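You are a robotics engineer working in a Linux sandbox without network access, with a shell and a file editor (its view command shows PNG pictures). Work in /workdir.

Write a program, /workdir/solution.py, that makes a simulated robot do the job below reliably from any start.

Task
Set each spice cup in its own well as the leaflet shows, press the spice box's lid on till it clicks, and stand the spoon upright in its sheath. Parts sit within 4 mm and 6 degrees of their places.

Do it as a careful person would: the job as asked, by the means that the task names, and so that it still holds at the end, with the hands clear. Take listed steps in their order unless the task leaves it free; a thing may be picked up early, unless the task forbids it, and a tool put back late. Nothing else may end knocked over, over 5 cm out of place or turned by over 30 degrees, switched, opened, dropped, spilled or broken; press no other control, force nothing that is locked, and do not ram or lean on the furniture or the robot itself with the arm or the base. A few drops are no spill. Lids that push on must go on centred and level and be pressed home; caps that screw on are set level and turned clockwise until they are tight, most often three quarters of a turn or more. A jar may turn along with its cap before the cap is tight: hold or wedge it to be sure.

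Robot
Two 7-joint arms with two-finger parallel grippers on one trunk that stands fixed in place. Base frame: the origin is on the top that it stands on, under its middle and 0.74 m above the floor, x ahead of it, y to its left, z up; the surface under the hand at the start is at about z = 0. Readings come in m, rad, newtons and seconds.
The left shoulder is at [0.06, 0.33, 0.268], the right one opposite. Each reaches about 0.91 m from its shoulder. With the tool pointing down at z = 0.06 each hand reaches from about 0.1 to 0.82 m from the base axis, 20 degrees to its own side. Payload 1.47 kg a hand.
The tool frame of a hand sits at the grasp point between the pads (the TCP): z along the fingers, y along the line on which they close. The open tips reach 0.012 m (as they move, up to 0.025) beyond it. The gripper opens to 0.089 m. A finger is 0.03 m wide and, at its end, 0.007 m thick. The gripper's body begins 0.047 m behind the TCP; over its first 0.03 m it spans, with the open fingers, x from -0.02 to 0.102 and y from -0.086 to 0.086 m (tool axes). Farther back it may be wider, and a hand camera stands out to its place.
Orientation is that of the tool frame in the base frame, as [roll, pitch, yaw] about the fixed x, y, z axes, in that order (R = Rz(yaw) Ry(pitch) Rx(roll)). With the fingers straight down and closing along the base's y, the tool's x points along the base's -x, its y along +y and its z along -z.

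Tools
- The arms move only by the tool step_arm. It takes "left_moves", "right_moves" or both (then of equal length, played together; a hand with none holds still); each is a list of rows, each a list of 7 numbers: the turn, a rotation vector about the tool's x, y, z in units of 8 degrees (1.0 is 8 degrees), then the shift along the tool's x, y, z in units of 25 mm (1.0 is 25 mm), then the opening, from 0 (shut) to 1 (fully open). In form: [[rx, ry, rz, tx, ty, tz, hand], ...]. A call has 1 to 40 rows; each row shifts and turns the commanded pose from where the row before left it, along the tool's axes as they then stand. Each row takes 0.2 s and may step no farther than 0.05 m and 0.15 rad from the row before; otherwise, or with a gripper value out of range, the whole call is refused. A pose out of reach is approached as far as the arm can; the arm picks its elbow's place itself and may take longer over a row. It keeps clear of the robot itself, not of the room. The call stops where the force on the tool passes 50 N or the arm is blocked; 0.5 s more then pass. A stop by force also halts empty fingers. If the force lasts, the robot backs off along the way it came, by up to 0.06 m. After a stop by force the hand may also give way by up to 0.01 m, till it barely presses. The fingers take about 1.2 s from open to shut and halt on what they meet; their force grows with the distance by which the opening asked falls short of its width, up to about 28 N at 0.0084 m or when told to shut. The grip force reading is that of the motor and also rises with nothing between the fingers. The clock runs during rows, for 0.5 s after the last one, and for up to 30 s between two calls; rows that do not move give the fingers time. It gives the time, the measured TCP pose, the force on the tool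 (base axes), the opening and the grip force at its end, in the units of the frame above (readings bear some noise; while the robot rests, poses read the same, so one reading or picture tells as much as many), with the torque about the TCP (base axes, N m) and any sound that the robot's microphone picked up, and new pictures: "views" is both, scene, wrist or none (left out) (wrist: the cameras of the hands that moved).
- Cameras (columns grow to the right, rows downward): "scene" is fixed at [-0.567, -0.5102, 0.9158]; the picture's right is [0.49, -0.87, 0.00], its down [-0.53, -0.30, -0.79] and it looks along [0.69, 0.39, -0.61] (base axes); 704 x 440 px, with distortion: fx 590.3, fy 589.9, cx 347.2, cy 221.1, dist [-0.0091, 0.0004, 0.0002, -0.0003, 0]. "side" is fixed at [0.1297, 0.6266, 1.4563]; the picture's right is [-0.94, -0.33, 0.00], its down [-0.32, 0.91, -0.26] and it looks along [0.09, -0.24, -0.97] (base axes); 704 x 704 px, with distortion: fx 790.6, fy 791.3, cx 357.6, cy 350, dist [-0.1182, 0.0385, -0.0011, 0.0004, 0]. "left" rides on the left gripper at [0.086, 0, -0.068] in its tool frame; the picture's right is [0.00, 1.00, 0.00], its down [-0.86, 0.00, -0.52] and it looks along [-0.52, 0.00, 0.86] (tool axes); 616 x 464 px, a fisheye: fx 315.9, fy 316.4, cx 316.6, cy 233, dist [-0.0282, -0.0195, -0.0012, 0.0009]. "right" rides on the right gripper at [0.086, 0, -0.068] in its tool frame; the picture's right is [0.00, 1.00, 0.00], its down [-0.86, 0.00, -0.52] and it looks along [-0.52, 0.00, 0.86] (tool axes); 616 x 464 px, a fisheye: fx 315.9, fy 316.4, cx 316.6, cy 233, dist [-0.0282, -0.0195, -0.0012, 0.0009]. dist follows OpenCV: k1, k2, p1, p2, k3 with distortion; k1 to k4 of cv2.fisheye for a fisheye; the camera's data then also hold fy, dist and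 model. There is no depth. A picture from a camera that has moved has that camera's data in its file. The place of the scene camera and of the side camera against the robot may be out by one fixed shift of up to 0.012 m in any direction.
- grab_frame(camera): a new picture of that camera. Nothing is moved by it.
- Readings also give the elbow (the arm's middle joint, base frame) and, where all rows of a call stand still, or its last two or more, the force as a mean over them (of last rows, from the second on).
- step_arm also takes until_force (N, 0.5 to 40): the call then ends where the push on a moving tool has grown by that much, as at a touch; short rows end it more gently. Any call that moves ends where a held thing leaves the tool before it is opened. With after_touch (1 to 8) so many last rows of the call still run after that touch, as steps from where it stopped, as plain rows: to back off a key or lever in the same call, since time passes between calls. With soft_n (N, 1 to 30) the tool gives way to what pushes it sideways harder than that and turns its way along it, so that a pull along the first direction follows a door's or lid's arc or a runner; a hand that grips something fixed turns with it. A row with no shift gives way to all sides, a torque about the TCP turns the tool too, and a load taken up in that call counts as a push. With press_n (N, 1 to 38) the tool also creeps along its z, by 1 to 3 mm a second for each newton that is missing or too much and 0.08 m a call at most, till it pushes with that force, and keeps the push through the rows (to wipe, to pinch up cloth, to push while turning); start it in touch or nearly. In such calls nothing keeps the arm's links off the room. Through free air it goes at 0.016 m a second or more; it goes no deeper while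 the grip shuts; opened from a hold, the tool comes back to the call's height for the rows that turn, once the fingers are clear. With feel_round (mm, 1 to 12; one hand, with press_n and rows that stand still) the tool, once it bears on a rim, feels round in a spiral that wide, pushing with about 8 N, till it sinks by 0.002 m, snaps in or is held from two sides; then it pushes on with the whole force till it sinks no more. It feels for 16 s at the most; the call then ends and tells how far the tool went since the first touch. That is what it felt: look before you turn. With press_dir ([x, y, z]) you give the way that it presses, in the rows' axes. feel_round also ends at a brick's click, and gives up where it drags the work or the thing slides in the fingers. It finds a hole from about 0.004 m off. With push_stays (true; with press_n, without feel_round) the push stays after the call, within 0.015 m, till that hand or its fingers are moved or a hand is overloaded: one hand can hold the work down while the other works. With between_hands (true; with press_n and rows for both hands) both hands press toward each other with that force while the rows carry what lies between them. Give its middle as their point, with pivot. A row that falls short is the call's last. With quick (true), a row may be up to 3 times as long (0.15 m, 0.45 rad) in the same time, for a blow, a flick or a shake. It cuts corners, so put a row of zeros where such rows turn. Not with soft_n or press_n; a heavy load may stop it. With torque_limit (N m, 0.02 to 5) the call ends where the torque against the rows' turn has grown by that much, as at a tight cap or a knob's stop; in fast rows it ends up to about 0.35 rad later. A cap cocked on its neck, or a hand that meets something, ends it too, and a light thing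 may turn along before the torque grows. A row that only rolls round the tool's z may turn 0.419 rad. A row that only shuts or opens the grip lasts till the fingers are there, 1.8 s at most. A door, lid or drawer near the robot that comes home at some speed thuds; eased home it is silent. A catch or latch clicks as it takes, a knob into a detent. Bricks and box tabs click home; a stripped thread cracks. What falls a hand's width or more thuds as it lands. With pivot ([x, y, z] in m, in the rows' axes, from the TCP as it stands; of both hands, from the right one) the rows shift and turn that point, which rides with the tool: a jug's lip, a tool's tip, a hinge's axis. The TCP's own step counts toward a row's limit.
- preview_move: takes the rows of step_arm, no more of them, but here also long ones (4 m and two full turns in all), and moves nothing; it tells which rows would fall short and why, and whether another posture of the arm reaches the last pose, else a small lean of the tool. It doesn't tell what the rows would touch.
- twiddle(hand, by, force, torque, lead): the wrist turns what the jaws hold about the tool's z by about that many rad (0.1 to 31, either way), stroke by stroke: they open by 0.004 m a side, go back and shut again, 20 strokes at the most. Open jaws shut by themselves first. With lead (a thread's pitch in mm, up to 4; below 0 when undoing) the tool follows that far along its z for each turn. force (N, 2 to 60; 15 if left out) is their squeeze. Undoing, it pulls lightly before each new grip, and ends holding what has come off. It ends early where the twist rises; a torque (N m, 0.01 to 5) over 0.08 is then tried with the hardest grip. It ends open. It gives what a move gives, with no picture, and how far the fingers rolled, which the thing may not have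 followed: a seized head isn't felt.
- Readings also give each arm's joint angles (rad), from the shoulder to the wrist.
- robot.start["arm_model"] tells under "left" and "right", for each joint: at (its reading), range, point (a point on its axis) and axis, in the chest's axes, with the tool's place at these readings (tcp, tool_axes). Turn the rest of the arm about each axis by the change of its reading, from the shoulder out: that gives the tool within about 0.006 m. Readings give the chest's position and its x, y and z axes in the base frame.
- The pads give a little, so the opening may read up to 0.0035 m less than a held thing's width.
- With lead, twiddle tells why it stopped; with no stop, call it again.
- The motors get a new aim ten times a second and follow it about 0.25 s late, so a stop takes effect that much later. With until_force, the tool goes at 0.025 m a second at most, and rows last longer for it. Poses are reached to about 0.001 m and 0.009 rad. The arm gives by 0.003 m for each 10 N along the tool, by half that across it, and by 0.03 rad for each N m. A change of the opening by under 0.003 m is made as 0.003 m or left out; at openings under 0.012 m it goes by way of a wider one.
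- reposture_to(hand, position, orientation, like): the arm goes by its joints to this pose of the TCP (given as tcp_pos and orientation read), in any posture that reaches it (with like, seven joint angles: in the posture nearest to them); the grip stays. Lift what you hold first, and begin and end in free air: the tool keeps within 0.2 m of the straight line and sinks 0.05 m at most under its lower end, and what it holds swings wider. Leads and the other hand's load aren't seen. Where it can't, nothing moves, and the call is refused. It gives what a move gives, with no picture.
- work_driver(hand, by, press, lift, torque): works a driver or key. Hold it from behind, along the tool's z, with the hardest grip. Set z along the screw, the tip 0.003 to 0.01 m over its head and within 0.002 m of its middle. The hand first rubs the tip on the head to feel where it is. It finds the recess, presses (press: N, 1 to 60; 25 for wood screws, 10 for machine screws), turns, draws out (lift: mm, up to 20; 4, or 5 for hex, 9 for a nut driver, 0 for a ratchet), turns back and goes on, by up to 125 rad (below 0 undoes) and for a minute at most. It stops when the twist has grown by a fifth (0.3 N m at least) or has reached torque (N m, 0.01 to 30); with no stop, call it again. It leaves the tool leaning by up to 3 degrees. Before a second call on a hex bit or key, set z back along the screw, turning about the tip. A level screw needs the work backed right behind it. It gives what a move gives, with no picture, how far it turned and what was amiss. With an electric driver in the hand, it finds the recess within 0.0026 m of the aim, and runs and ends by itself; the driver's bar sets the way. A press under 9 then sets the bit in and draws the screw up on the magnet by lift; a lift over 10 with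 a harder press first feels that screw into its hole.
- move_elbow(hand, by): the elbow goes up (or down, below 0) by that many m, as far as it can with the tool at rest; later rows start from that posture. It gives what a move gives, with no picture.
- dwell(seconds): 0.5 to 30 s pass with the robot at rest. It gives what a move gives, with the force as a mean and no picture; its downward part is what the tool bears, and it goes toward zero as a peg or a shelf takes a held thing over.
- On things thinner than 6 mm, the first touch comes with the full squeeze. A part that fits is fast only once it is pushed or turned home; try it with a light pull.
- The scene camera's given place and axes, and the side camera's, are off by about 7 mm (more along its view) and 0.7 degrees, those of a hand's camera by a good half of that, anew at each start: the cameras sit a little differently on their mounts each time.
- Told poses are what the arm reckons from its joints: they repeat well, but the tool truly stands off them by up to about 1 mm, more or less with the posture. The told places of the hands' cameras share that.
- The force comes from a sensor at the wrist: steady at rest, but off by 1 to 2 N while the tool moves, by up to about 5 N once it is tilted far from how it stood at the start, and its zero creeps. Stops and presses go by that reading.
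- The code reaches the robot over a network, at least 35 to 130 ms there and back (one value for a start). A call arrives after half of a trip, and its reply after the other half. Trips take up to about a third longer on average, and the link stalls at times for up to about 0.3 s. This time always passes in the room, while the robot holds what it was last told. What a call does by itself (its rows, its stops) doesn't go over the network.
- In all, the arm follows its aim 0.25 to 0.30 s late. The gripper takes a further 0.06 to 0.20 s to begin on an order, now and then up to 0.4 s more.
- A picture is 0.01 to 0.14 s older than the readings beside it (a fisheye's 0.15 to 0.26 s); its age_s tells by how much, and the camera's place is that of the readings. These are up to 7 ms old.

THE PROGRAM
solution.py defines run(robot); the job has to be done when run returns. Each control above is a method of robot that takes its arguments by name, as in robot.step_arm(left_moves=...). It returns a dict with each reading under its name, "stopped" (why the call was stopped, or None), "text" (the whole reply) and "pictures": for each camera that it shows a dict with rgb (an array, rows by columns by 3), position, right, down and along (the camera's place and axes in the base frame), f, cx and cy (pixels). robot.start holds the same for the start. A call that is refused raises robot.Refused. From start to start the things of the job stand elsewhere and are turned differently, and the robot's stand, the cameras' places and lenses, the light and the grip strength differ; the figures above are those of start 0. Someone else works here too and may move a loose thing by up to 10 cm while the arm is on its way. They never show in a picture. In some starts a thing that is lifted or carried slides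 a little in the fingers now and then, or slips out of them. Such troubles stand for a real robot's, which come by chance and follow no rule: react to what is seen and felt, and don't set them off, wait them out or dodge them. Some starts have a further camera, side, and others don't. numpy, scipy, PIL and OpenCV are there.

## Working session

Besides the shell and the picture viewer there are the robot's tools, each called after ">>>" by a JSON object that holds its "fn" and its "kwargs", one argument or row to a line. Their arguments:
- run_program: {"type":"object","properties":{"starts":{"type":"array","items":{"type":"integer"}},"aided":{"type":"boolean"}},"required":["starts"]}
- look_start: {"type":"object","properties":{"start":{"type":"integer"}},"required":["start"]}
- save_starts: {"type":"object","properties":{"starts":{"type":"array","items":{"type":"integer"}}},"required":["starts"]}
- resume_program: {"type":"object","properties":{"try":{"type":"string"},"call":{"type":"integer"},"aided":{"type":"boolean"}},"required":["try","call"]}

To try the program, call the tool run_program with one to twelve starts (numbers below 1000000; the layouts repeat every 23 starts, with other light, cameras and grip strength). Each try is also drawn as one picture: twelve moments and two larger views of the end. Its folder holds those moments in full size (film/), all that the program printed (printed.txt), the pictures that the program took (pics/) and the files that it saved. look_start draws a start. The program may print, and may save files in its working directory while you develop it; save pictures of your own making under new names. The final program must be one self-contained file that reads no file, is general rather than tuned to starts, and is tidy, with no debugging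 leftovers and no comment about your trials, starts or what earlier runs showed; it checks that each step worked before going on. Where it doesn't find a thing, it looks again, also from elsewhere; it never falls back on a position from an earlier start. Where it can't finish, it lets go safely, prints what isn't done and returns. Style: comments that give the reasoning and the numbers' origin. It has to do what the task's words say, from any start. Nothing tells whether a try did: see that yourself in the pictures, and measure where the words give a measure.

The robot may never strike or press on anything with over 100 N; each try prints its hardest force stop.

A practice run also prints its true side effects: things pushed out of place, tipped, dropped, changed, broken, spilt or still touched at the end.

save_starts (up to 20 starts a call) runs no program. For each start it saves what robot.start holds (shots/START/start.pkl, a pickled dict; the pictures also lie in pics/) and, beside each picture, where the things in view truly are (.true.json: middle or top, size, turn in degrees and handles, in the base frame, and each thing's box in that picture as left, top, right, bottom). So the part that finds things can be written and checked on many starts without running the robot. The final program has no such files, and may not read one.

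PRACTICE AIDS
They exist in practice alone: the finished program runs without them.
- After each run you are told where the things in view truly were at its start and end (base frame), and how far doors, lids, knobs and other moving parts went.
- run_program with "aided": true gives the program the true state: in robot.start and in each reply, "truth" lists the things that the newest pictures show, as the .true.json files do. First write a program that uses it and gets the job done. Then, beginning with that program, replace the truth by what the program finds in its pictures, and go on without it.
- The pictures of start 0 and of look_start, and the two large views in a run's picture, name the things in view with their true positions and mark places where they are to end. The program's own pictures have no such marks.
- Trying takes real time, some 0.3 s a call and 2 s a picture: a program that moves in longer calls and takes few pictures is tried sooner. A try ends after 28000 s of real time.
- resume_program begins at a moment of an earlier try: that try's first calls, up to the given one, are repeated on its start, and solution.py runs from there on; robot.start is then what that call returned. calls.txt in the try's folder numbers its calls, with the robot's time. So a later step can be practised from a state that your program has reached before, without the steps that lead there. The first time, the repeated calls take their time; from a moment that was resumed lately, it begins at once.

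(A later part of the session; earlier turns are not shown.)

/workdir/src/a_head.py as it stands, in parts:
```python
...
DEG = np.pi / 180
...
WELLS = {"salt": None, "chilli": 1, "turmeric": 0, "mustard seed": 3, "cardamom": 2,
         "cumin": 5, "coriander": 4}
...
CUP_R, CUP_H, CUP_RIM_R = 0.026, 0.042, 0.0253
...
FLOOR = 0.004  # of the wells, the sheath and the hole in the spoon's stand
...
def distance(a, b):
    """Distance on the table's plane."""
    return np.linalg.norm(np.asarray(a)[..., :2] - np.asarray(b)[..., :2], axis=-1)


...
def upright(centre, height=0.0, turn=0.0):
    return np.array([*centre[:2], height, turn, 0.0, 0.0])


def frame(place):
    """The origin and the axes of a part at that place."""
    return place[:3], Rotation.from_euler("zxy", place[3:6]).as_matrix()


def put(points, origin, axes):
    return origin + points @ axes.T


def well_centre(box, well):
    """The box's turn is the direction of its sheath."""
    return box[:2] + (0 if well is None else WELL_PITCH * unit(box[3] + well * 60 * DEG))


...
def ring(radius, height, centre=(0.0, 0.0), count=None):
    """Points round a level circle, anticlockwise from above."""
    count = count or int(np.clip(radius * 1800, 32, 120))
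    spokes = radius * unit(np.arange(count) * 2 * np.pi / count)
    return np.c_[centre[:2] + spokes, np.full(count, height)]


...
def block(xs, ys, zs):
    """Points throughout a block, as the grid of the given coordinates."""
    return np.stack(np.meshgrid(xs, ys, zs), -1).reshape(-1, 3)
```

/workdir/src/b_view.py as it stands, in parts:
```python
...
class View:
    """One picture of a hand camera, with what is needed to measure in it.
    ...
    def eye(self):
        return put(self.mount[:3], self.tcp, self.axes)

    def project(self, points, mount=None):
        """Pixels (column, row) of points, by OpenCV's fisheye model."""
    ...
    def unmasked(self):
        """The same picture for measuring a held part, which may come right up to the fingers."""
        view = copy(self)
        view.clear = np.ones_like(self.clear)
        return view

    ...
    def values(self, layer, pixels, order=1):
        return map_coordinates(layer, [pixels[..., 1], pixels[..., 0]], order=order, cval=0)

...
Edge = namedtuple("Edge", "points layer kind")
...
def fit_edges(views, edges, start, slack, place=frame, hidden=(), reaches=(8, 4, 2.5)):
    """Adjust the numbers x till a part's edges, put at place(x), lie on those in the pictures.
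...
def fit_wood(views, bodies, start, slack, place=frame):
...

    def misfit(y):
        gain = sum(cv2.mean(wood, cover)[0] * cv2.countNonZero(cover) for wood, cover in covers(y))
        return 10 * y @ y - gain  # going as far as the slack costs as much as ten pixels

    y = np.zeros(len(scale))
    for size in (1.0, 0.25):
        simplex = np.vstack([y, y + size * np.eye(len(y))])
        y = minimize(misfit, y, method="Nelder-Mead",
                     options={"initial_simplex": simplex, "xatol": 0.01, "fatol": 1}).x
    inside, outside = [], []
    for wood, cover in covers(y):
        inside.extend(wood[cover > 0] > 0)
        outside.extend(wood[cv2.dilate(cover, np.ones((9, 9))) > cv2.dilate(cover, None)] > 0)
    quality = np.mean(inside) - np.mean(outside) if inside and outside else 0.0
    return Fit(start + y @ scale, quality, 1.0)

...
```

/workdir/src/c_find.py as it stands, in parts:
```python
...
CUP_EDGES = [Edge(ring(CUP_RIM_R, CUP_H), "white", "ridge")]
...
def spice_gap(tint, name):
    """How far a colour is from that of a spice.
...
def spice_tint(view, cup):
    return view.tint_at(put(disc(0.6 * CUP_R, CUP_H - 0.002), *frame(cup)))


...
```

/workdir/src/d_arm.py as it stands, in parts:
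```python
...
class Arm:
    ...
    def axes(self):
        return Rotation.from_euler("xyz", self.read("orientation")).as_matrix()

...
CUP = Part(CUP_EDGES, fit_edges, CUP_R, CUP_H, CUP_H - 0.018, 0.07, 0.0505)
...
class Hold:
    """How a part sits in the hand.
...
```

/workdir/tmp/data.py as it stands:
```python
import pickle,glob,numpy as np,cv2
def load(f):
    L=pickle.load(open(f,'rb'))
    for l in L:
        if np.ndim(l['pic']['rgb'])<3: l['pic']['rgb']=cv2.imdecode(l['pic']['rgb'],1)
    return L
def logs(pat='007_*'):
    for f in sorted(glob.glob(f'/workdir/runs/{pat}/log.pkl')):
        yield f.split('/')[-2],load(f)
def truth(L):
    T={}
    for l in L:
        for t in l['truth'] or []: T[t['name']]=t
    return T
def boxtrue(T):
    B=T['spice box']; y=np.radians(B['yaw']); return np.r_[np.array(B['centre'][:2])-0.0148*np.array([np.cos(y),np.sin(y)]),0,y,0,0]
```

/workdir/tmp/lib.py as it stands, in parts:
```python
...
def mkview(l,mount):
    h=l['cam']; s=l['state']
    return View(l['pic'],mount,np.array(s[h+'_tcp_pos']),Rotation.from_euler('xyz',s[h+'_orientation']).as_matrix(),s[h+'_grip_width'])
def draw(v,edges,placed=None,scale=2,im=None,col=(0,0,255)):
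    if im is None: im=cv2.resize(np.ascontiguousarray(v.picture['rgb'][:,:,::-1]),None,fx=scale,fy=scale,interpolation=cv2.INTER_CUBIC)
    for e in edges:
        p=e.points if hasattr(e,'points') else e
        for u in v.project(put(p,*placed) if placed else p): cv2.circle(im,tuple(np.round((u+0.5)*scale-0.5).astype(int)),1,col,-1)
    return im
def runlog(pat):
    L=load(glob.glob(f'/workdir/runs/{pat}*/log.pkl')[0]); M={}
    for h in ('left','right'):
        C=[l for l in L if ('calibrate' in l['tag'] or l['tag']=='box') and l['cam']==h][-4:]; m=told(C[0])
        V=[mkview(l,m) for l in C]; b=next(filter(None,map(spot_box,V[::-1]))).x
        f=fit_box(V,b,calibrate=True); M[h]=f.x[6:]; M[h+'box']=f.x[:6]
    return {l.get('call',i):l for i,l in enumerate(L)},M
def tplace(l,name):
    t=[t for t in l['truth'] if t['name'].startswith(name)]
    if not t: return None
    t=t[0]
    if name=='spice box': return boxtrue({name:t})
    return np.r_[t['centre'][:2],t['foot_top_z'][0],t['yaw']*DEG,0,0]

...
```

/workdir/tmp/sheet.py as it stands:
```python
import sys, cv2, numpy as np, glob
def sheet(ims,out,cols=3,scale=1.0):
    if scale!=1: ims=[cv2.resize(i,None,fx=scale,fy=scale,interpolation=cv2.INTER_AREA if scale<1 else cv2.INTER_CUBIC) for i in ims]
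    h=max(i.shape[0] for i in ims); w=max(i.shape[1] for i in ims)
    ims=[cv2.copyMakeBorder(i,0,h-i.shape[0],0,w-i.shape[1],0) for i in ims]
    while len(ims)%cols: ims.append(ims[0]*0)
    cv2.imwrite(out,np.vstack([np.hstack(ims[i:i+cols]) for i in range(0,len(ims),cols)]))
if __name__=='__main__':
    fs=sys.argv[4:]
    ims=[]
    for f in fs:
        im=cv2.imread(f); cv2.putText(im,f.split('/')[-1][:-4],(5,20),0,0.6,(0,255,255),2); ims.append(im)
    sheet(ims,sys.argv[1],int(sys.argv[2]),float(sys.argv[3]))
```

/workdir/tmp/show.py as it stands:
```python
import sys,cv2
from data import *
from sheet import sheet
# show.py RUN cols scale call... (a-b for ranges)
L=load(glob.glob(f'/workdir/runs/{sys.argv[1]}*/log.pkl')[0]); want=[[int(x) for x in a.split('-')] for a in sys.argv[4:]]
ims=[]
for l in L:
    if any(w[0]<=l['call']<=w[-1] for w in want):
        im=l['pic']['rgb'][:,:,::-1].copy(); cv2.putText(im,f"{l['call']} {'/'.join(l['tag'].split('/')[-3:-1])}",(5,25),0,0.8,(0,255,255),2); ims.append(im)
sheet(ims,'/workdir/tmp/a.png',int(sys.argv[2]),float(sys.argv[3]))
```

>>> {"fn": "run_program", "kwargs": {
  "starts": [0,24,25,3],
  "aided": true
}}

```text
start 0: the program ran to its end; ended at 814 s after 523 calls; force stops 0; side effects: none; picture: runs/012_start0/film.png
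truly, at the start (base frame, m): spice box middle [0.392, 0.109, 0.02], turned 142.0 degrees; salt cup middle [0.242, 0.343, 0.021], turned -137.0 degrees; turmeric cup middle [0.089, -0.164, 0.021], turned 105.0 degrees; chilli cup middle [0.12, 0.004, 0.021], turned 160.0 degrees; cardamom cup middle [0.532, 0.589, 0.021], turned -73.0 degrees; mustard seed cup middle [0.045, 0.154, 0.021], turned -125.0 degrees; coriander cup middle [0.25, 0.012, 0.021], turned -38.0 degrees; cumin cup middle [0.167, 0.301, 0.021], turned 143.0 degrees; spice spoon middle [0.474, 0.497, 0.055], turned -118.0 degrees; spice box lid middle [0.598, 0.287, 0.027], turned -136.0 degrees; spoon stand middle [0.474, 0.497, 0.014], turned -118.0 degrees; leaflet middle [0.593, -0.042, 0.133], turned -135.0 degrees
truly, at the end (base frame, m): spice box middle [0.392, 0.109, 0.02], turned 142.0 degrees; salt cup middle [0.404, 0.099, 0.025], turned 180.0 degrees; turmeric cup middle [0.354, 0.14, 0.025], turned 154.0 degrees; chilli cup middle [0.344, 0.076, 0.025], turned 173.0 degrees; cardamom cup middle [0.395, 0.036, 0.025], turned -18.0 degrees; mustard seed cup middle [0.455, 0.061, 0.025], turned 102.0 degrees; coriander cup middle [0.463, 0.124, 0.025], turned -74.0 degrees; cumin cup middle [0.413, 0.162, 0.025], turned -148.0 degrees; spice spoon middle [0.474, 0.497, 0.055], turned -118.0 degrees; spice box lid middle [0.541, 0.32, 0.027], turned -133.0 degrees; leaflet middle [0.593, -0.042, 0.133], turned -135.0 degrees; spoon stand middle [0.474, 0.497, 0.014], turned -118.0 degrees
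cpu 30 [256] Setback: the coriander is not where it was.; [261] MOVED coriander; [301] MOVED box?; [309] MOVED box?; [317] MOVED box?; [321] Setback: the box does not stay in its place.

start 24: the program ran to its end; ended at 583 s after 337 calls; force stops 0; side effects: none; picture: runs/012_start24/film.png
truly, at the start (base frame, m): spice box middle [0.381, 0.142, 0.02], turned -150.0 degrees; salt cup middle [0.72, 0.487, 0.021], turned 152.0 degrees; turmeric cup middle [0.158, 0.044, 0.021], turned -5.0 degrees; chilli cup middle [0.244, 0.322, 0.021], turned -137.0 degrees; cardamom cup middle [0.42, 0.373, 0.021], turned 173.0 degrees; mustard seed cup middle [0.145, 0.16, 0.021], turned 138.0 degrees; coriander cup middle [0.11, -0.194, 0.021], turned 172.0 degrees; cumin cup middle [0.206, 0.238, 0.021], turned -25.0 degrees; spice spoon middle [0.51, 0.496, 0.055], turned -98.0 degrees; spice box lid middle [0.598, 0.3, 0.027], turned -135.0 degrees; spoon stand middle [0.51, 0.496, 0.014], turned -98.0 degrees; leaflet middle [0.593, -0.042, 0.133], turned -135.0 degrees
truly, at the end (base frame, m): spice box middle [0.381, 0.142, 0.02], turned -150.0 degrees; salt cup middle [0.393, 0.149, 0.025], turned 106.0 degrees; turmeric cup middle [0.158, 0.044, 0.021], turned -5.0 degrees; chilli cup middle [0.244, 0.322, 0.021], turned -137.0 degrees; cardamom cup middle [0.42, 0.373, 0.021], turned 173.0 degrees; mustard seed cup middle [0.145, 0.16, 0.021], turned 138.0 degrees; coriander cup middle [0.11, -0.194, 0.021], turned 172.0 degrees; cumin cup middle [0.206, 0.238, 0.021], turned -25.0 degrees; spice spoon middle [0.51, 0.496, 0.055], turned -98.0 degrees; spice box lid middle [0.598, 0.3, 0.027], turned -135.0 degrees; leaflet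 middle [0.593, -0.042, 0.133], turned -135.0 degrees
cpu 45 [60] MOVED box?; [65] Setback: the salt is not seen in its well.; [120] Setback: the salt is not found.; [174] Setback: the salt is not found.; [228] Setback: the salt is not found.; [282] Setback: the salt is not found.

start 25: the program ran to its end; ended at 801 s after 480 calls; force stops 0; side effects: none; picture: runs/012_start25/film.png
truly, at the start (base frame, m): spice box middle [0.336, 0.124, 0.02], turned -135.0 degrees; salt cup middle [0.284, 0.368, 0.021], turned -55.0 degrees; turmeric cup middle [0.129, -0.135, 0.021], turned 45.0 degrees; chilli cup middle [0.2, 0.276, 0.021], turned -43.0 degrees; cardamom cup middle [0.638, 0.519, 0.021], turned -67.0 degrees; mustard seed cup middle [0.497, 0.07, 0.021], turned 87.0 degrees; coriander cup middle [0.23, -0.105, 0.021], turned 104.0 degrees; cumin cup middle [0.114, 0.105, 0.021], turned 101.0 degrees; spice spoon middle [0.479, 0.428, 0.055], turned -170.0 degrees; spice box lid middle [0.576, 0.253, 0.027], turned -136.0 degrees; spoon stand middle [0.479, 0.428, 0.014], turned -170.0 degrees; leaflet middle [0.558, -0.077, 0.133], turned -135.0 degrees
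truly, at the end (base frame, m): spice box middle [0.336, 0.124, 0.02], turned -135.0 degrees; salt cup middle [0.346, 0.134, 0.025], turned -99.0 degrees; turmeric cup middle [0.301, 0.09, 0.025], turned 50.0 degrees; chilli cup middle [0.363, 0.074, 0.025], turned -89.0 degrees; cardamom cup middle [0.409, 0.117, 0.025], turned 129.0 degrees; mustard seed cup middle [0.391, 0.179, 0.025], turned 4.0 degrees; coriander cup middle [0.331, 0.197, 0.025], turned 154.0 degrees; cumin cup middle [0.284, 0.152, 0.025], turned 58.0 degrees; spice spoon middle [0.479, 0.428, 0.055], turned -170.0 degrees; spice box lid middle [0.61, 0.29, 0.027], turned -132.0 degrees; second socket switch middle [0.281, -0.493, 0.407], turned to -7.0 degrees (shut -7.0, open 7.0); leaflet middle [0.558, -0.077, 0.133], turned -135.0 degrees
truly, parts that move: second socket switch turns from -7 (shut) to 7 (open) degrees: -7 at the start, -7 to -7 on the way, -7 at the end
cpu 28 [94] MOVED in hand chilli [ 1.4 -0.1 -0.   0.   7.3 43.2]; [182] MOVED in hand cardamom [ -1.4   0.2   0.3   0.  -12.6 -26.3]; [186] Setback: the cardamom did not go down into its well.; [280] MOVED box?; [286] MOVED box?; [292] MOVED box?

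start 3: the program ran to its end; ended at 610 s after 337 calls; force stops 0; side effects: none; picture: runs/012_start3/film.png
truly, at the start (base frame, m): spice box middle [0.391, 0.157, 0.02], turned -136.0 degrees; salt cup middle [0.661, 0.573, 0.021], turned -11.0 degrees; turmeric cup middle [0.16, -0.003, 0.021], turned 152.0 degrees; chilli cup middle [0.179, 0.094, 0.021], turned 69.0 degrees; cardamom cup middle [0.263, 0.268, 0.021], turned -120.0 degrees; mustard seed cup middle [0.247, -0.089, 0.021], turned 174.0 degrees; coriander cup middle [0.098, 0.149, 0.021], turned -41.0 degrees; cumin cup middle [0.301, -0.006, 0.021], turned -53.0 degrees; spice spoon middle [0.713, 0.437, 0.055], turned -164.0 degrees; spice box lid middle [0.598, 0.301, 0.027], turned -135.0 degrees; leaflet middle [0.653, 0.035, 0.133], turned -135.0 degrees
truly, at the end (base frame, m): spice box middle [0.391, 0.157, 0.02], turned -136.0 degrees; salt cup middle [0.402, 0.167, 0.025], turned -57.0 degrees; turmeric cup middle [0.16, -0.003, 0.021], turned 152.0 degrees; chilli cup middle [0.179, 0.094, 0.021], turned 69.0 degrees; cardamom cup middle [0.263, 0.268, 0.021], turned -120.0 degrees; mustard seed cup middle [0.247, -0.089, 0.021], turned 174.0 degrees; coriander cup middle [0.098, 0.149, 0.021], turned -41.0 degrees; cumin cup middle [0.301, -0.006, 0.021], turned -53.0 degrees; spice spoon middle [0.713, 0.437, 0.055], turned -164.0 degrees; spice box lid middle [0.598, 0.301, 0.027], turned -135.0 degrees; second socket switch middle [0.316, -0.458, 0.407], turned to -7.0 degrees (shut -7.0, open 7.0)
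truly, parts that move: second socket switch turns from -7 (shut) to 7 (open) degrees: -7 at the start, -7 to -7 on the way, -7 at the end
cpu 46 [61] MOVED box?; [66] Setback: the salt is not seen in its well.; [120] Setback: the salt is not found.; [174] Setback: the salt is not found.; [228] Setback: the salt is not found.; [282] Setback: the salt is not found.
```

```bash
cd /workdir && for s in 0 24 25 3; do echo == $s; grep -E "^\[[0-9]+\] (cup|box|MOVED|Setback|high|grasp|pre)" runs/012_start$s/out.txt | cut -c1-110 | head -$([ $s = 25 ] && echo 90 || echo 7); done
```

```text
== 0
[46] grasp 0.39 0 10 0.0
[50] pre salt [-0.5  0.4] 0.62
[58] high -0.1
[64] grasp 0.0 0 0 0.0
[68] pre salt [-0.1  0.7] 0.64
[74] box [-0.2  0.2  0.   1.7  0.   0. ] 0.88 0.66
[76] box [ 0.2 -0.4  0.   1.4  0.   0. ] 0.91 0.65
== 24
[42] grasp 0.0 0 0 0.0
[46] pre salt [ 0.2 -1.1] 0.58
[52] box [ 0.5 -0.6  0.   1.1  0.   0. ] 0.87 0.69
[54] box [ 0.1 -0.   0.   0.4  0.   0. ] 0.89 0.61
[56] high -0.1
[60] cup salt [-0.2 -0.1] 0.47
[60] MOVED box?
== 25
[45] grasp 0.0 0 0 0.0
[49] pre salt [0.  0.7] 0.67
[55] box [ 0.7  0.1  0.  -6.   0.   0. ] 0.9 0.66
[57] box [-0.2  0.   0.  -0.8  0.   0. ] 0.9 0.64
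[59] high -0.1
[63] cup salt [ 0.1 -0.7] 0.62
[66] grasp 0.43 0 15 0.0
[70] pre chilli [0.1 0.1] 0.87
[78] high 0.1
[84] grasp 0.0 0 0 0.0
[88] pre chilli [ 0.4 -0.2] 0.69
[94] MOVED in hand chilli [ 1.4 -0.1 -0.   0.   7.3 43.2]
[94] box [ 0.2 -0.1  0.   0.4  0.   0. ] 0.85 0.48
[96] box [-0.2 -0.1  0.   0.2  0.   0. ] 0.83 0.45
[98] high 0.6
[102] cup chilli [-0.4  1.4] 0.96
[108] grasp 0.35 -15 5 0.0
[112] pre turmeric [-0.7 -0.3] 0.93
[120] high 0.0
[126] grasp 0.03 -45 0 0.0
[130] pre turmeric [-0.1 -0.9] 0.71
[136] box [-0.7  0.   0.   4.7  0.   0. ] 0.91 0.58
[138] box [-0.3  0.   0.  -0.2  0.   0. ] 0.84 0.49
[140] high -0.0
[144] cup turmeric [-0.1  1.1] 0.91
[149] grasp 0.45 150 0 0.0
[154] pre mustard seed [-0.6 -0.3] 0.91
[160] box [ 0.9  0.3  0.  -5.5  0.   0. ] 0.89 0.49
[162] box [ 0.1 -0.3  0.   0.9  0.   0. ] 0.86 0.36
[164] high 0.0
[168] cup mustard seed [-0.4 -0.2] 0.98
[172] grasp 0.0 0 0 -0.0075
[176] pre cardamom [-0.2  0.3] 0.78
[182] MOVED in hand cardamom [ -1.4   0.2   0.3   0.  -12.6 -26.3]
[182] box [ 0.2 -0.   0.   0.8  0.   0. ] 0.81 0.36
[184] box [-0.1  0.2  0.  -1.6  0.   0. ] 0.7 0.31
[186] high 12.2
[186] Setback: the cardamom did not go down into its well.
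[191] high 0.1
[198] grasp 0.04 45 0 -0.0075
[202] pre cardamom [-0.2 -0.2] 0.93
[208] box [-0.7 -0.8  0.   7.   0.   0. ] 0.86 0.34
[210] box [-0.1 -0.1  0.   0.6  0.   0. ] 0.68 0.27
[212] high 0.1
[216] cup cardamom [ 0.5 -0.4] 0.93
[222] grasp 0.12 90 0 0.0
[227] pre cumin [0.1 0.3] 0.8
[233] box [ 0.6  0.5  0.  -7.2  0.   0. ] 0.89 0.58
[235] box [-0.2  0.3  0.  -1.   0.   0. ] 0.91 0.51
[237] high 0.0
[241] cup cumin [-0.2  0.4] 0.93
[247] grasp 0.0 0 0 -0.0075
[251] pre coriander [-0.4 -0.2] 0.91
[257] box [ 0.5 -0.   0.   6.6  0.   0. ] 0.88 0.46
[259] box [ 0.4 -0.2  0.   1.7  0.   0. ] 0.96 0.36
[261] high 0.0
[265] cup coriander [0.3 1.3] 1.0
[270] grasp 0.0 0 0 0.0
[274] pre lid [-0.3 -0.1] 0.83
[280] box [-0.8  0.3  0.  -8.2  0.   0. ] 0.51 0.69
[280] MOVED box?
[286] box [ 0.1  0.   0.  -1.8  0.   0. ] 0.47 0.69
[286] MOVED box?
[292] box [ 0.  -0.3  0.   2.9  0.   0. ] 0.43 0.68
[292] MOVED box?
[296] Setback: the box does not stay in its place.
[300] high 0.3
[305] grasp 0.0 0 0 0.0
[309] pre lid [-0.7 -0.1] 0.78
[315] box [ 0.3  0.   0.  14.   0.   0. ] 0.42 0.68
[315] MOVED box?
[321] box [-0.1  0.2  0.  -3.1  0.   0. ] 0.48 0.68
[321] MOVED box?
[327] box [ 0.3  0.3  0.  -0.7  0.   0. ] 0.48 0.68
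[327] MOVED box?
[331] Setback: the box does not stay in its place.
[335] high 0.0
[340] grasp 0.0 0 0 0.0
[344] pre lid [0. 0.] 0.85
[350] box [ 0.2  0.   0.  -3.3  0.   0. ] 0.46 0.69
[350] MOVED box?
[356] box [ 0.  -0.2  0.  -5.   0.   0. ] 0.46 0.68
[356] MOVED box?
[362] box [-0.1  0.   0.  -7.7  0.   0. ] 0.45 0.7
[362] MOVED box?
[366] Setback: the box does not stay in its place.
[370] high -0.2
[375] grasp 0.0 0 0 0.0
[379] pre lid [0.2 0.2] 0.77
[385] box [-0.3  0.2  0.  -3.6  0.   0. ] 0.46 0.68
== 3
[43] grasp 0.0 0 0 0.0
[47] pre salt [-0.7  0.4] 0.64
[53] box [-0.5  0.5  0.  -4.8  0.   0. ] 0.88 0.78
[55] box [ 0.2  0.1  0.  -1.3  0.   0. ] 0.85 0.64
[57] high -0.2
[61] cup salt [ 0.3 -0.9] 0.51
[61] MOVED box?
```

```bash
cd /workdir/tmp && python show.py 012_start25 3 0.7 270-283
```

```text
(no output)
```

View /workdir/tmp/a.png

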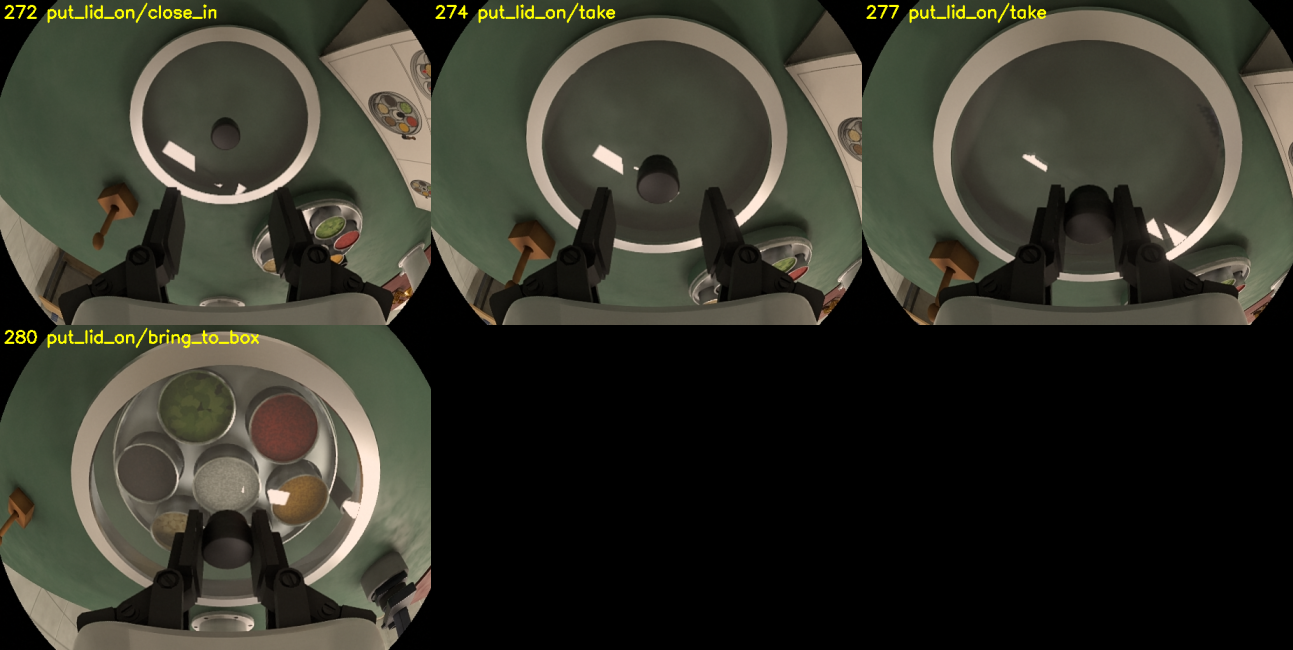

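```bash
cd /workdir/tmp && cat > t21.py <<'E'
from lib import *
ims=[]
for pat,calls in (('012_start24',[46,49,60]),('012_start25',[88,91,102])):
    L,M=runlog(pat)
    for c in calls:
        l=L[c]; v=mkview(l,M[l['cam']])
        p=tplace(l,'salt' if '24' in pat else 'chilli'); u=v.project(p[:3]+[0,0,CUP_H]).astype(int)
        im=v.picture['rgb'][max(u[1]-100,0):,max(u[0]-100,0):][:200,:200,::-1]
        ims.append(cv2.resize(np.ascontiguousarray(im),(400,400),interpolation=cv2.INTER_CUBIC))
sheet(ims,'a.png',3,1.0)
E
python t21.py
```

```text
(no output)
```

View /workdir/tmp/a.png

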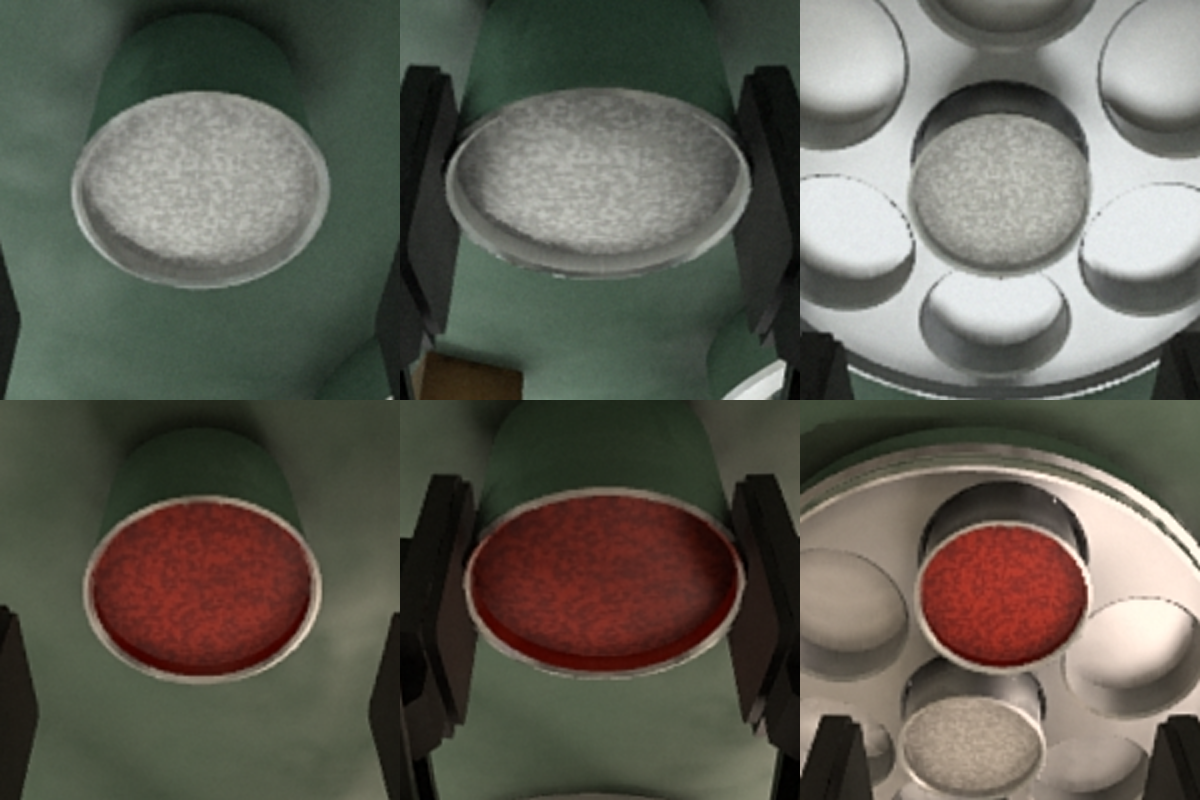

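```bash
cd /workdir/tmp && cat > t22.py <<'E'
from lib import *
import collections
S=[]
for pat in ('012_start0','012_start24','012_start25','012_start3','011_start0','011_start24','011_start25'):
    L,M=runlog(pat)
    for c,l in L.items():
        tag=l['tag']; st=l['state']; h=l['cam']
        if not tag.startswith('seat_cup'): continue
        held=st[h+'_gripper_force']>10
        kind='held' if held else 'pre' if tag.endswith('take/look') else 'check' if tag.endswith(('check_cup/look','seat_cup/look')) else 'hover' if tag.endswith('close_in/look') else None
        cs=[t for t in l['truth'] if t['name'].endswith('cup')]
        if not kind or not cs: continue
        t=min(cs,key=lambda t:distance(t['centre'],st[h+'_tcp_pos']))
        if distance(t['centre'],st[h+'_tcp_pos'])>0.03: continue
        S.append((kind,t['name'][:4],mkview(l,M[h]),np.r_[t['centre'][:2],t['centre'][2]-.021,0,0,0],pat,c))
pickle.dump([(k,n,(v.picture,v.mount,v.tcp,v.axes),p,pat,c) for k,n,v,p,pat,c in S],open('cups.pkl','wb'))
var={'ridge':CUP_EDGES}
for r in (.026,.0263,.0266):
    var[f'fall{r}']=[Edge(ring(r,CUP_H),'white','fall')]
var['step']=[Edge(ring(.0263,CUP_H),'grey','step')]
for kind in ('hover','pre','check','held'):
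  for n,E in var.items():
    R=[]
    for k,name,v,p,pat,c in S:
        if k!=kind: continue
        f=fit_edges([v.unmasked() if k=='held' else v],E,p,[.003,.003,0,0,0,0])
        R.append([name=='salt',f.quality,*((f.x-p)[:3]@v.axes*1e3)[:2]])
    R=np.array(R,float); s=R[:,0]>0
    print(kind,n.ljust(11),len(R),'salt q',R[s,1].min().round(2),R[s,1].mean().round(2),'other',R[~s,1].min().round(2),R[~s,1].mean().round(2),'err',R[:,2:].mean(0).round(2),R[:,2:].std(0).round(2))
E
python t22.py
```

```text
hover ridge       64 salt q 0.38 0.72 other 0.96 1.0 err [ 0.3  -0.07] [0.34 0.39]
hover fall0.026   64 salt q 0.3 0.58 other 0.5 0.71 err [ 0.41 -0.  ] [0.31 0.36]
hover fall0.0263  64 salt q 0.3 0.68 other 0.96 1.0 err [ 0.09 -0.04] [0.32 0.32]
hover fall0.0266  64 salt q 0.36 0.69 other 0.96 1.0 err [-0.06 -0.05] [0.35 0.32]
hover step        64 salt q 0.7 0.87 other 0.45 0.91 err [ 0.08 -0.12] [0.52 0.54]
pre ridge       57 salt q 0.53 0.64 other 0.42 0.78 err [ 0.2  -0.09] [0.46 0.48]
pre fall0.026   57 salt q 0.48 0.67 other 0.54 0.69 err [0.19 0.  ] [0.5  0.41]
pre fall0.0263  57 salt q 0.94 0.98 other 0.49 0.93 err [-0.04  0.02] [0.38 0.34]
pre fall0.0266  57 salt q 0.77 0.93 other 0.47 0.87 err [-0.21  0.01] [0.38 0.35]
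pre step        57 salt q 0.94 0.97 other 0.43 0.88 err [ 0.16 -0.09] [0.98 0.51]
check ridge       29 salt q 0.44 0.57 other 0.8 0.95 err [ 0.42 -0.03] [0.42 0.35]
check fall0.026   29 salt q 0.33 0.38 other 0.48 0.65 err [0.41 0.08] [0.42 0.41]
check fall0.0263  29 salt q 0.36 0.42 other 0.68 0.85 err [ 0.15 -0.07] [0.43 0.32]
check fall0.0266  29 salt q 0.4 0.44 other 0.7 0.85 err [-0.06 -0.1 ] [0.44 0.32]
check step        29 salt q 0.55 0.71 other 0.43 0.74 err [-0.01 -0.09] [0.53 0.68]
held ridge       138 salt q 0.42 0.62 other 0.29 0.59 err [ 0.07 -0.11] [0.74 0.72]
held fall0.026   138 salt q 0.41 0.61 other 0.3 0.51 err [-0.03  0.  ] [0.79 0.53]
held fall0.0263  138 salt q 0.38 0.57 other 0.3 0.54 err [-0.15 -0.02] [0.69 0.61]
held fall0.0266  138 salt q 0.43 0.54 other 0.26 0.52 err [-0.32 -0.08] [0.67 0.8 ]
held step        138 salt q 0.38 0.64 other 0.38 0.6 err [-0.48 -0.11] [0.74 0.74]
```

```bash
cd /workdir/tmp && cat > t23.py <<'E'
from lib import *
S=pickle.load(open('cups.pkl','rb'))
var={'ridge':CUP_EDGES,'fall':[Edge(ring(.0263,CUP_H,count=90),'white','fall')],'fall+rise':[Edge(ring(.0263,CUP_H,count=90),'white','fall'),Edge(ring(.0244,CUP_H,count=90),'white','rise')]}
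ims=[]
for n,E in var.items():
    R=[]
    for i,(k,name,va,p,pat,c) in enumerate(S):
        if k!='held': continue
        v=View(*va,0.0505).unmasked()
        h=Hold(name,CUP); h.x[:3]=(p[:3]+[0,0,CUP.grip]-v.tcp)@v.axes; h.x[5]=np.arcsin(-v.axes[2,0])
        if abs(h.x[5])>0.05: continue
        f=fit_edges([v],E,h.x,[.004,.001,.004,0,.01,.08],lambda x:h.frame(v.tcp,v.axes,x))
        R.append([f.quality,*((f.x-h.x)*1e3)[[0,1,2,5]]])
        if n=='fall' and len(ims)<6 and i%7==0:
            im=draw(v,E,h.frame(v.tcp,v.axes),3); im=draw(v,E,h.frame(v.tcp,v.axes,f.x),3,im,(0,255,0)); u=(v.project(p[:3]+[0,0,CUP_H])*3).astype(int); ims.append(im[u[1]-180:u[1]+180,u[0]-270:u[0]+270])
    R=np.array(R); print(n,len(R),R.mean(0).round(2),R.std(0).round(2),R[:,0].min())
sheet(ims,'a.png',3,0.8)
E
python t23.py
```

```text
ridge 109 [  0.83  -2.34   0.02   1.87 -22.44] [ 0.08  0.79  0.42  0.44 17.44] 0.6444444444444445
fall 109 [  0.76  -4.36   0.04   2.77 -52.74] [ 0.09  0.69  0.43  0.43 15.53] 0.5444444444444444
fall+rise 109 [  0.69  -1.66   0.02   1.61 -12.39] [ 0.05  1.27  0.41  0.48 18.28] 0.5166666666666667
```

View /workdir/tmp/a.png

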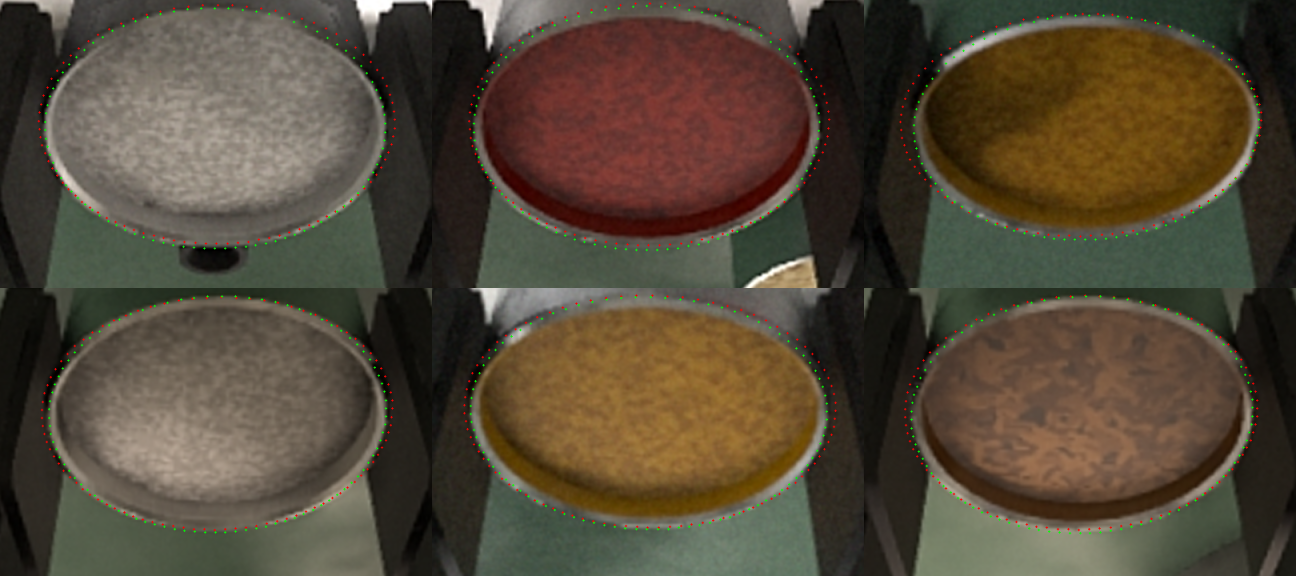

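```bash
cd /workdir/tmp && cat > t24.py <<'E'
from lib import *
S=pickle.load(open('cups.pkl','rb'))
g=block(*[np.arange(-.022,.0221,.0007)]*2,[CUP_H-.004]); g=g[distance(g,[0,0])<.021]
def grain(v):
    a=np.log(v.layers['grey']+4); return cv2.GaussianBlur(a,(0,0),1.0)-cv2.GaussianBlur(a,(0,0),3)
ref=None
for k,name,va,p,pat,c in S:
    if k!='held' : ref=None; continue
    if not pat.startswith('012'): continue
    v=View(*va,0.0505); G=grain(v)
    if ref is None:
        h=Hold(name,CUP); h.x[:3]=(p[:3]+[0,0,CUP.grip]-v.tcp)@v.axes; h.x[5]=np.arcsin(-v.axes[2,0])
        ref=v.values(G,v.project(put(g,*h.frame(v.tcp,v.axes)))); continue
    def ncc(y):
        x=h.x+np.array([y[0]*1e-3,y[1]*1e-3,y[2]*1e-3,0,0,y[3]*DEG])
        return -np.corrcoef(ref,v.values(G,v.project(put(g,*h.frame(v.tcp,v.axes,x)))))[0,1]
    r=minimize(ncc,np.zeros(4),method='Nelder-Mead',options=dict(initial_simplex=np.vstack([np.zeros(4),np.eye(4)*.5]),xatol=.01,fatol=1e-4))
    tr=((p[:3]+[0,0,CUP.grip]-v.tcp)@v.axes-h.x[:3])*1e3
    print(pat[4:],c,name,round(-ncc(np.zeros(4)),2),round(-r.fun,2),r.x.round(2),tr.round(1))
E
python t24.py
```

```text
start0 56 salt 0.86 0.86 [ 0.13 -0.01 -0.08  0.29] [ 0.4  0.2 -0.5]
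start0 74 salt 0.75 0.75 [-0.13 -0.01  0.09 -0.02] [ 0.4 -0.1  0. ]
start0 76 salt 0.77 0.77 [ 0.02 -0.01 -0.    0.07] [-0.9 -0.1  0.3]
start0 97 chil 0.78 0.79 [ 0.54 -0.02 -0.44 -0.01] [ 0.5  0.5 -0.5]
start0 99 chil 0.8 0.81 [ 0.46 -0.05 -0.38 -0.06] [0.5 0.8 0. ]
start0 120 turm 0.94 0.95 [ 0.4  -0.07 -0.2   0.45] [0.2 0.6 0.1]
start0 138 turm 0.61 0.62 [0.07 0.02 0.13 0.44] [-0.3  0.8  0.2]
start0 140 turm 0.63 0.64 [ 0.6  -0.01 -0.26  0.55] [0.3 0.5 0.6]
start0 161 must 0.82 0.82 [ 0.01 -0.02  0.09  0.07] [ 1.  -0.5 -0.6]
start0 179 must 0.7 0.72 [ 0.88 -0.05 -0.65  0.33] [ 0.   0.5 -0. ]
start0 181 must 0.69 0.71 [ 0.21 -0.03 -0.25 -0.31] [ 0.2  0.1 -0.2]
start0 200 card 0.88 0.88 [-0.13  0.01  0.14 -0.16] [-0.1  0.1  0.5]
start0 202 card 0.89 0.89 [ 0.09  0.02 -0.03  0.09] [-0.3 -0.1  0.1]
start0 221 cumi 0.94 0.95 [-0.33 -0.08  0.25 -0.16] [-0.2 -0.1 -0.3]
start0 240 cumi 0.87 0.87 [ 0.04  0.01 -0.02  0.04] [ 0.   0.  -0.3]
start0 242 cumi 0.88 0.88 [-0.14  0.02  0.13 -0.08] [-0.4  0.3 -0.1]
start0 276 cori 0.84 0.84 [-0.    0.01 -0.01  0.06] [-0.8  0.5  0.2]
start0 278 cori 0.84 0.84 [-0.15  0.03  0.11  0.14] [-0.1  0.5  0.1]
start24 52 salt 0.77 0.79 [-0.37 -0.01  0.35  0.34] [-0.7 -0.1  0.3]
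start24 54 salt 0.44 0.46 [-0.28  0.08  0.39  0.93] [-0.3 -0.6  0.3]
start25 55 salt 0.81 0.82 [ 0.06 -0.01  0.03  0.33] [-0.1  0.7 -0.7]
start25 57 salt 0.85 0.85 [-0.02  0.    0.08  0.2 ] [-0.   0.5 -0.5]
start25 76 chil 0.91 0.92 [-2.02 -0.19  1.58 -0.78] [-0.2  0.3  0.1]
start25 94 chil 0.88 0.88 [ 0.05  0.   -0.05  0.16] [ 0.1  1.2 -0. ]
start25 96 chil 0.87 0.88 [-0.01  0.    0.    0.11] [-0.4  0.8 -0.1]
start25 118 turm 0.87 0.88 [-0.31  0.03  0.24 -0.15] [ 0.1 -0.1 -0.1]
start25 136 turm 0.83 0.85 [ 0.07  0.03  0.   -0.22] [-0.1 -0.1 -0.6]
start25 138 turm 0.82 0.83 [ 0.08  0.03 -0.01 -0.23] [ 0.1  0.6 -0.5]
start25 160 must 0.81 0.82 [ 0.58 -0.04 -0.23  0.69] [-0.2  1.1 -0.6]
start25 162 must 0.8 0.81 [0.05 0.02 0.24 0.38] [-0.2  0.2  0.2]
start25 182 card 0.87 0.87 [ 0.35  0.01 -0.12  0.59] [ 0.3 -0.4 -0.4]
start25 184 card 0.88 0.88 [ 0.41 -0.   -0.12  0.73] [ 0.7 -0.4 -0.3]
start25 208 card 0.75 0.75 [ 0.45 -0.05 -0.39  0.31] [0.2 0.2 0.1]
start25 210 card 0.75 0.76 [ 0.46 -0.05 -0.37  0.38] [0.  0.3 0. ]
start25 233 cumi 0.92 0.92 [-0.43  0.02  0.34 -0.11] [-0.8 -0.2 -0.5]
start25 235 cumi 0.9 0.9 [-0.3   0.01  0.22 -0.05] [-0.5 -0.1 -0.6]
start25 257 cori 0.79 0.79 [-0.47  0.02  0.32 -0.2 ] [-0.2  0.5  0. ]
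start25 259 cori 0.72 0.73 [-0.72  0.05  0.51 -0.2 ] [-0.   0.3  0.1]
start3 53 salt 0.73 0.74 [-0.27 -0.02  0.21  0.05] [-0.6 -0.7 -0.3]
start3 55 salt 0.75 0.76 [-0.43 -0.04  0.34  0.04] [-0.1  0.3 -0. ]
```

```bash
cd /workdir/tmp && grep -E "^\[[0-9]+\] (hold lid|  q)" ../runs/012_start25/out.txt | tail -8; cat > t25.py <<'E'
from lib import *
EE=[CUP_EDGES,[Edge(ring(.0263,CUP_H),'white','fall')],[Edge(ring(.0263,CUP_H),'grey','step')]]
R=[]
for pat in ('012_start0','012_start24','012_start25','012_start3','011_start0','011_start24','011_start25'):
    L,M=runlog(pat)
    for c,l in L.items():
        if not l['tag'].endswith(('check_cup/look','seat_cup/look','check_cup/look_down/look')): continue
        v=mkview(l,M[l['cam']]); box=tplace(l,'spice box')
        for name,well in WELLS.items():
            p=upright(well_centre(box,well),FLOOR); t=tplace(l,name); there=t is not None and distance(t,p)<.004
            fs=[fit_edges([v],E,p,[.002,.002,0,0,0,0],reaches=(5,3,2.5)) for E in EE]
            if fs[0].shown<.8: continue
            tint=spice_tint(v,p)
            R.append((there,name=='salt',*[f.quality*(distance(f.x,p)<.0035) for f in fs],spice_gap(tint,name),distance(p,v.tcp)))
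R=np.array(R,float)
for there in (1,0):
    for salt in (1,0):
        r=R[(R[:,0]==there)&(R[:,1]==salt)]
        if len(r): print(there,salt,len(r),np.percentile(r[:,2:6],[0,5,50,95,100],axis=0).T.round(2).tolist(), np.percentile(r[:,2:5].max(1),[0,5,95,100]).round(2))
E
python t25.py
```

```text
[455]   q 0.65
[455] hold lid [ 0.5  0.  25.2  0.   0.  -0. ] [ 0.1 -0.  -0.4  0.   1.6  5.5] [-0.2  0.   0.2  0.  -2.5 -6.1]
[461]   q 0.65
[461] hold lid [ 0.5  0.  25.2  0.   0.  -0. ] [ 0.   0.  -0.4  0.   1.9  6. ] [-0.2  0.   0.2  0.  -2.5 -6.1]
[467]   q 0.65
[467] hold lid [ 0.5  0.  25.2  0.   0.  -0. ] [ 0.  -0.  -0.4  0.   1.7  6.1] [-0.2  0.   0.2  0.  -2.5 -6.1]
[473]   q 0.68
[473] hold lid [ 0.5  0.  25.2  0.   0.  -0. ] [-0.   0.1 -0.1  0.   0.8  1.7] [-0.2  0.   0.2  0.  -2.5 -6.1]
1 1 30 [[0.44, 0.47, 0.78, 0.99, 1.0], [0.36, 0.39, 0.76, 1.0, 1.0], [0.51, 0.61, 0.79, 1.0, 1.0], [0.01, 0.01, 0.03, 0.07, 0.09]] [0.68 0.69 1.   1.  ]
1 0 40 [[0.64, 0.82, 0.98, 1.0, 1.0], [0.66, 0.68, 0.89, 1.0, 1.0], [0.45, 0.51, 0.73, 1.0, 1.0], [0.0, 0.02, 0.07, 0.13, 0.21]] [0.66 0.82 1.   1.  ]
0 0 75 [[0.0, 0.04, 0.2, 0.36, 0.47], [0.0, 0.0, 0.28, 0.41, 0.47], [0.0, 0.21, 0.36, 0.51, 0.53], [0.33, 0.35, 0.5, 1.01, 1.02]] [0.17 0.23 0.51 0.53]
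```

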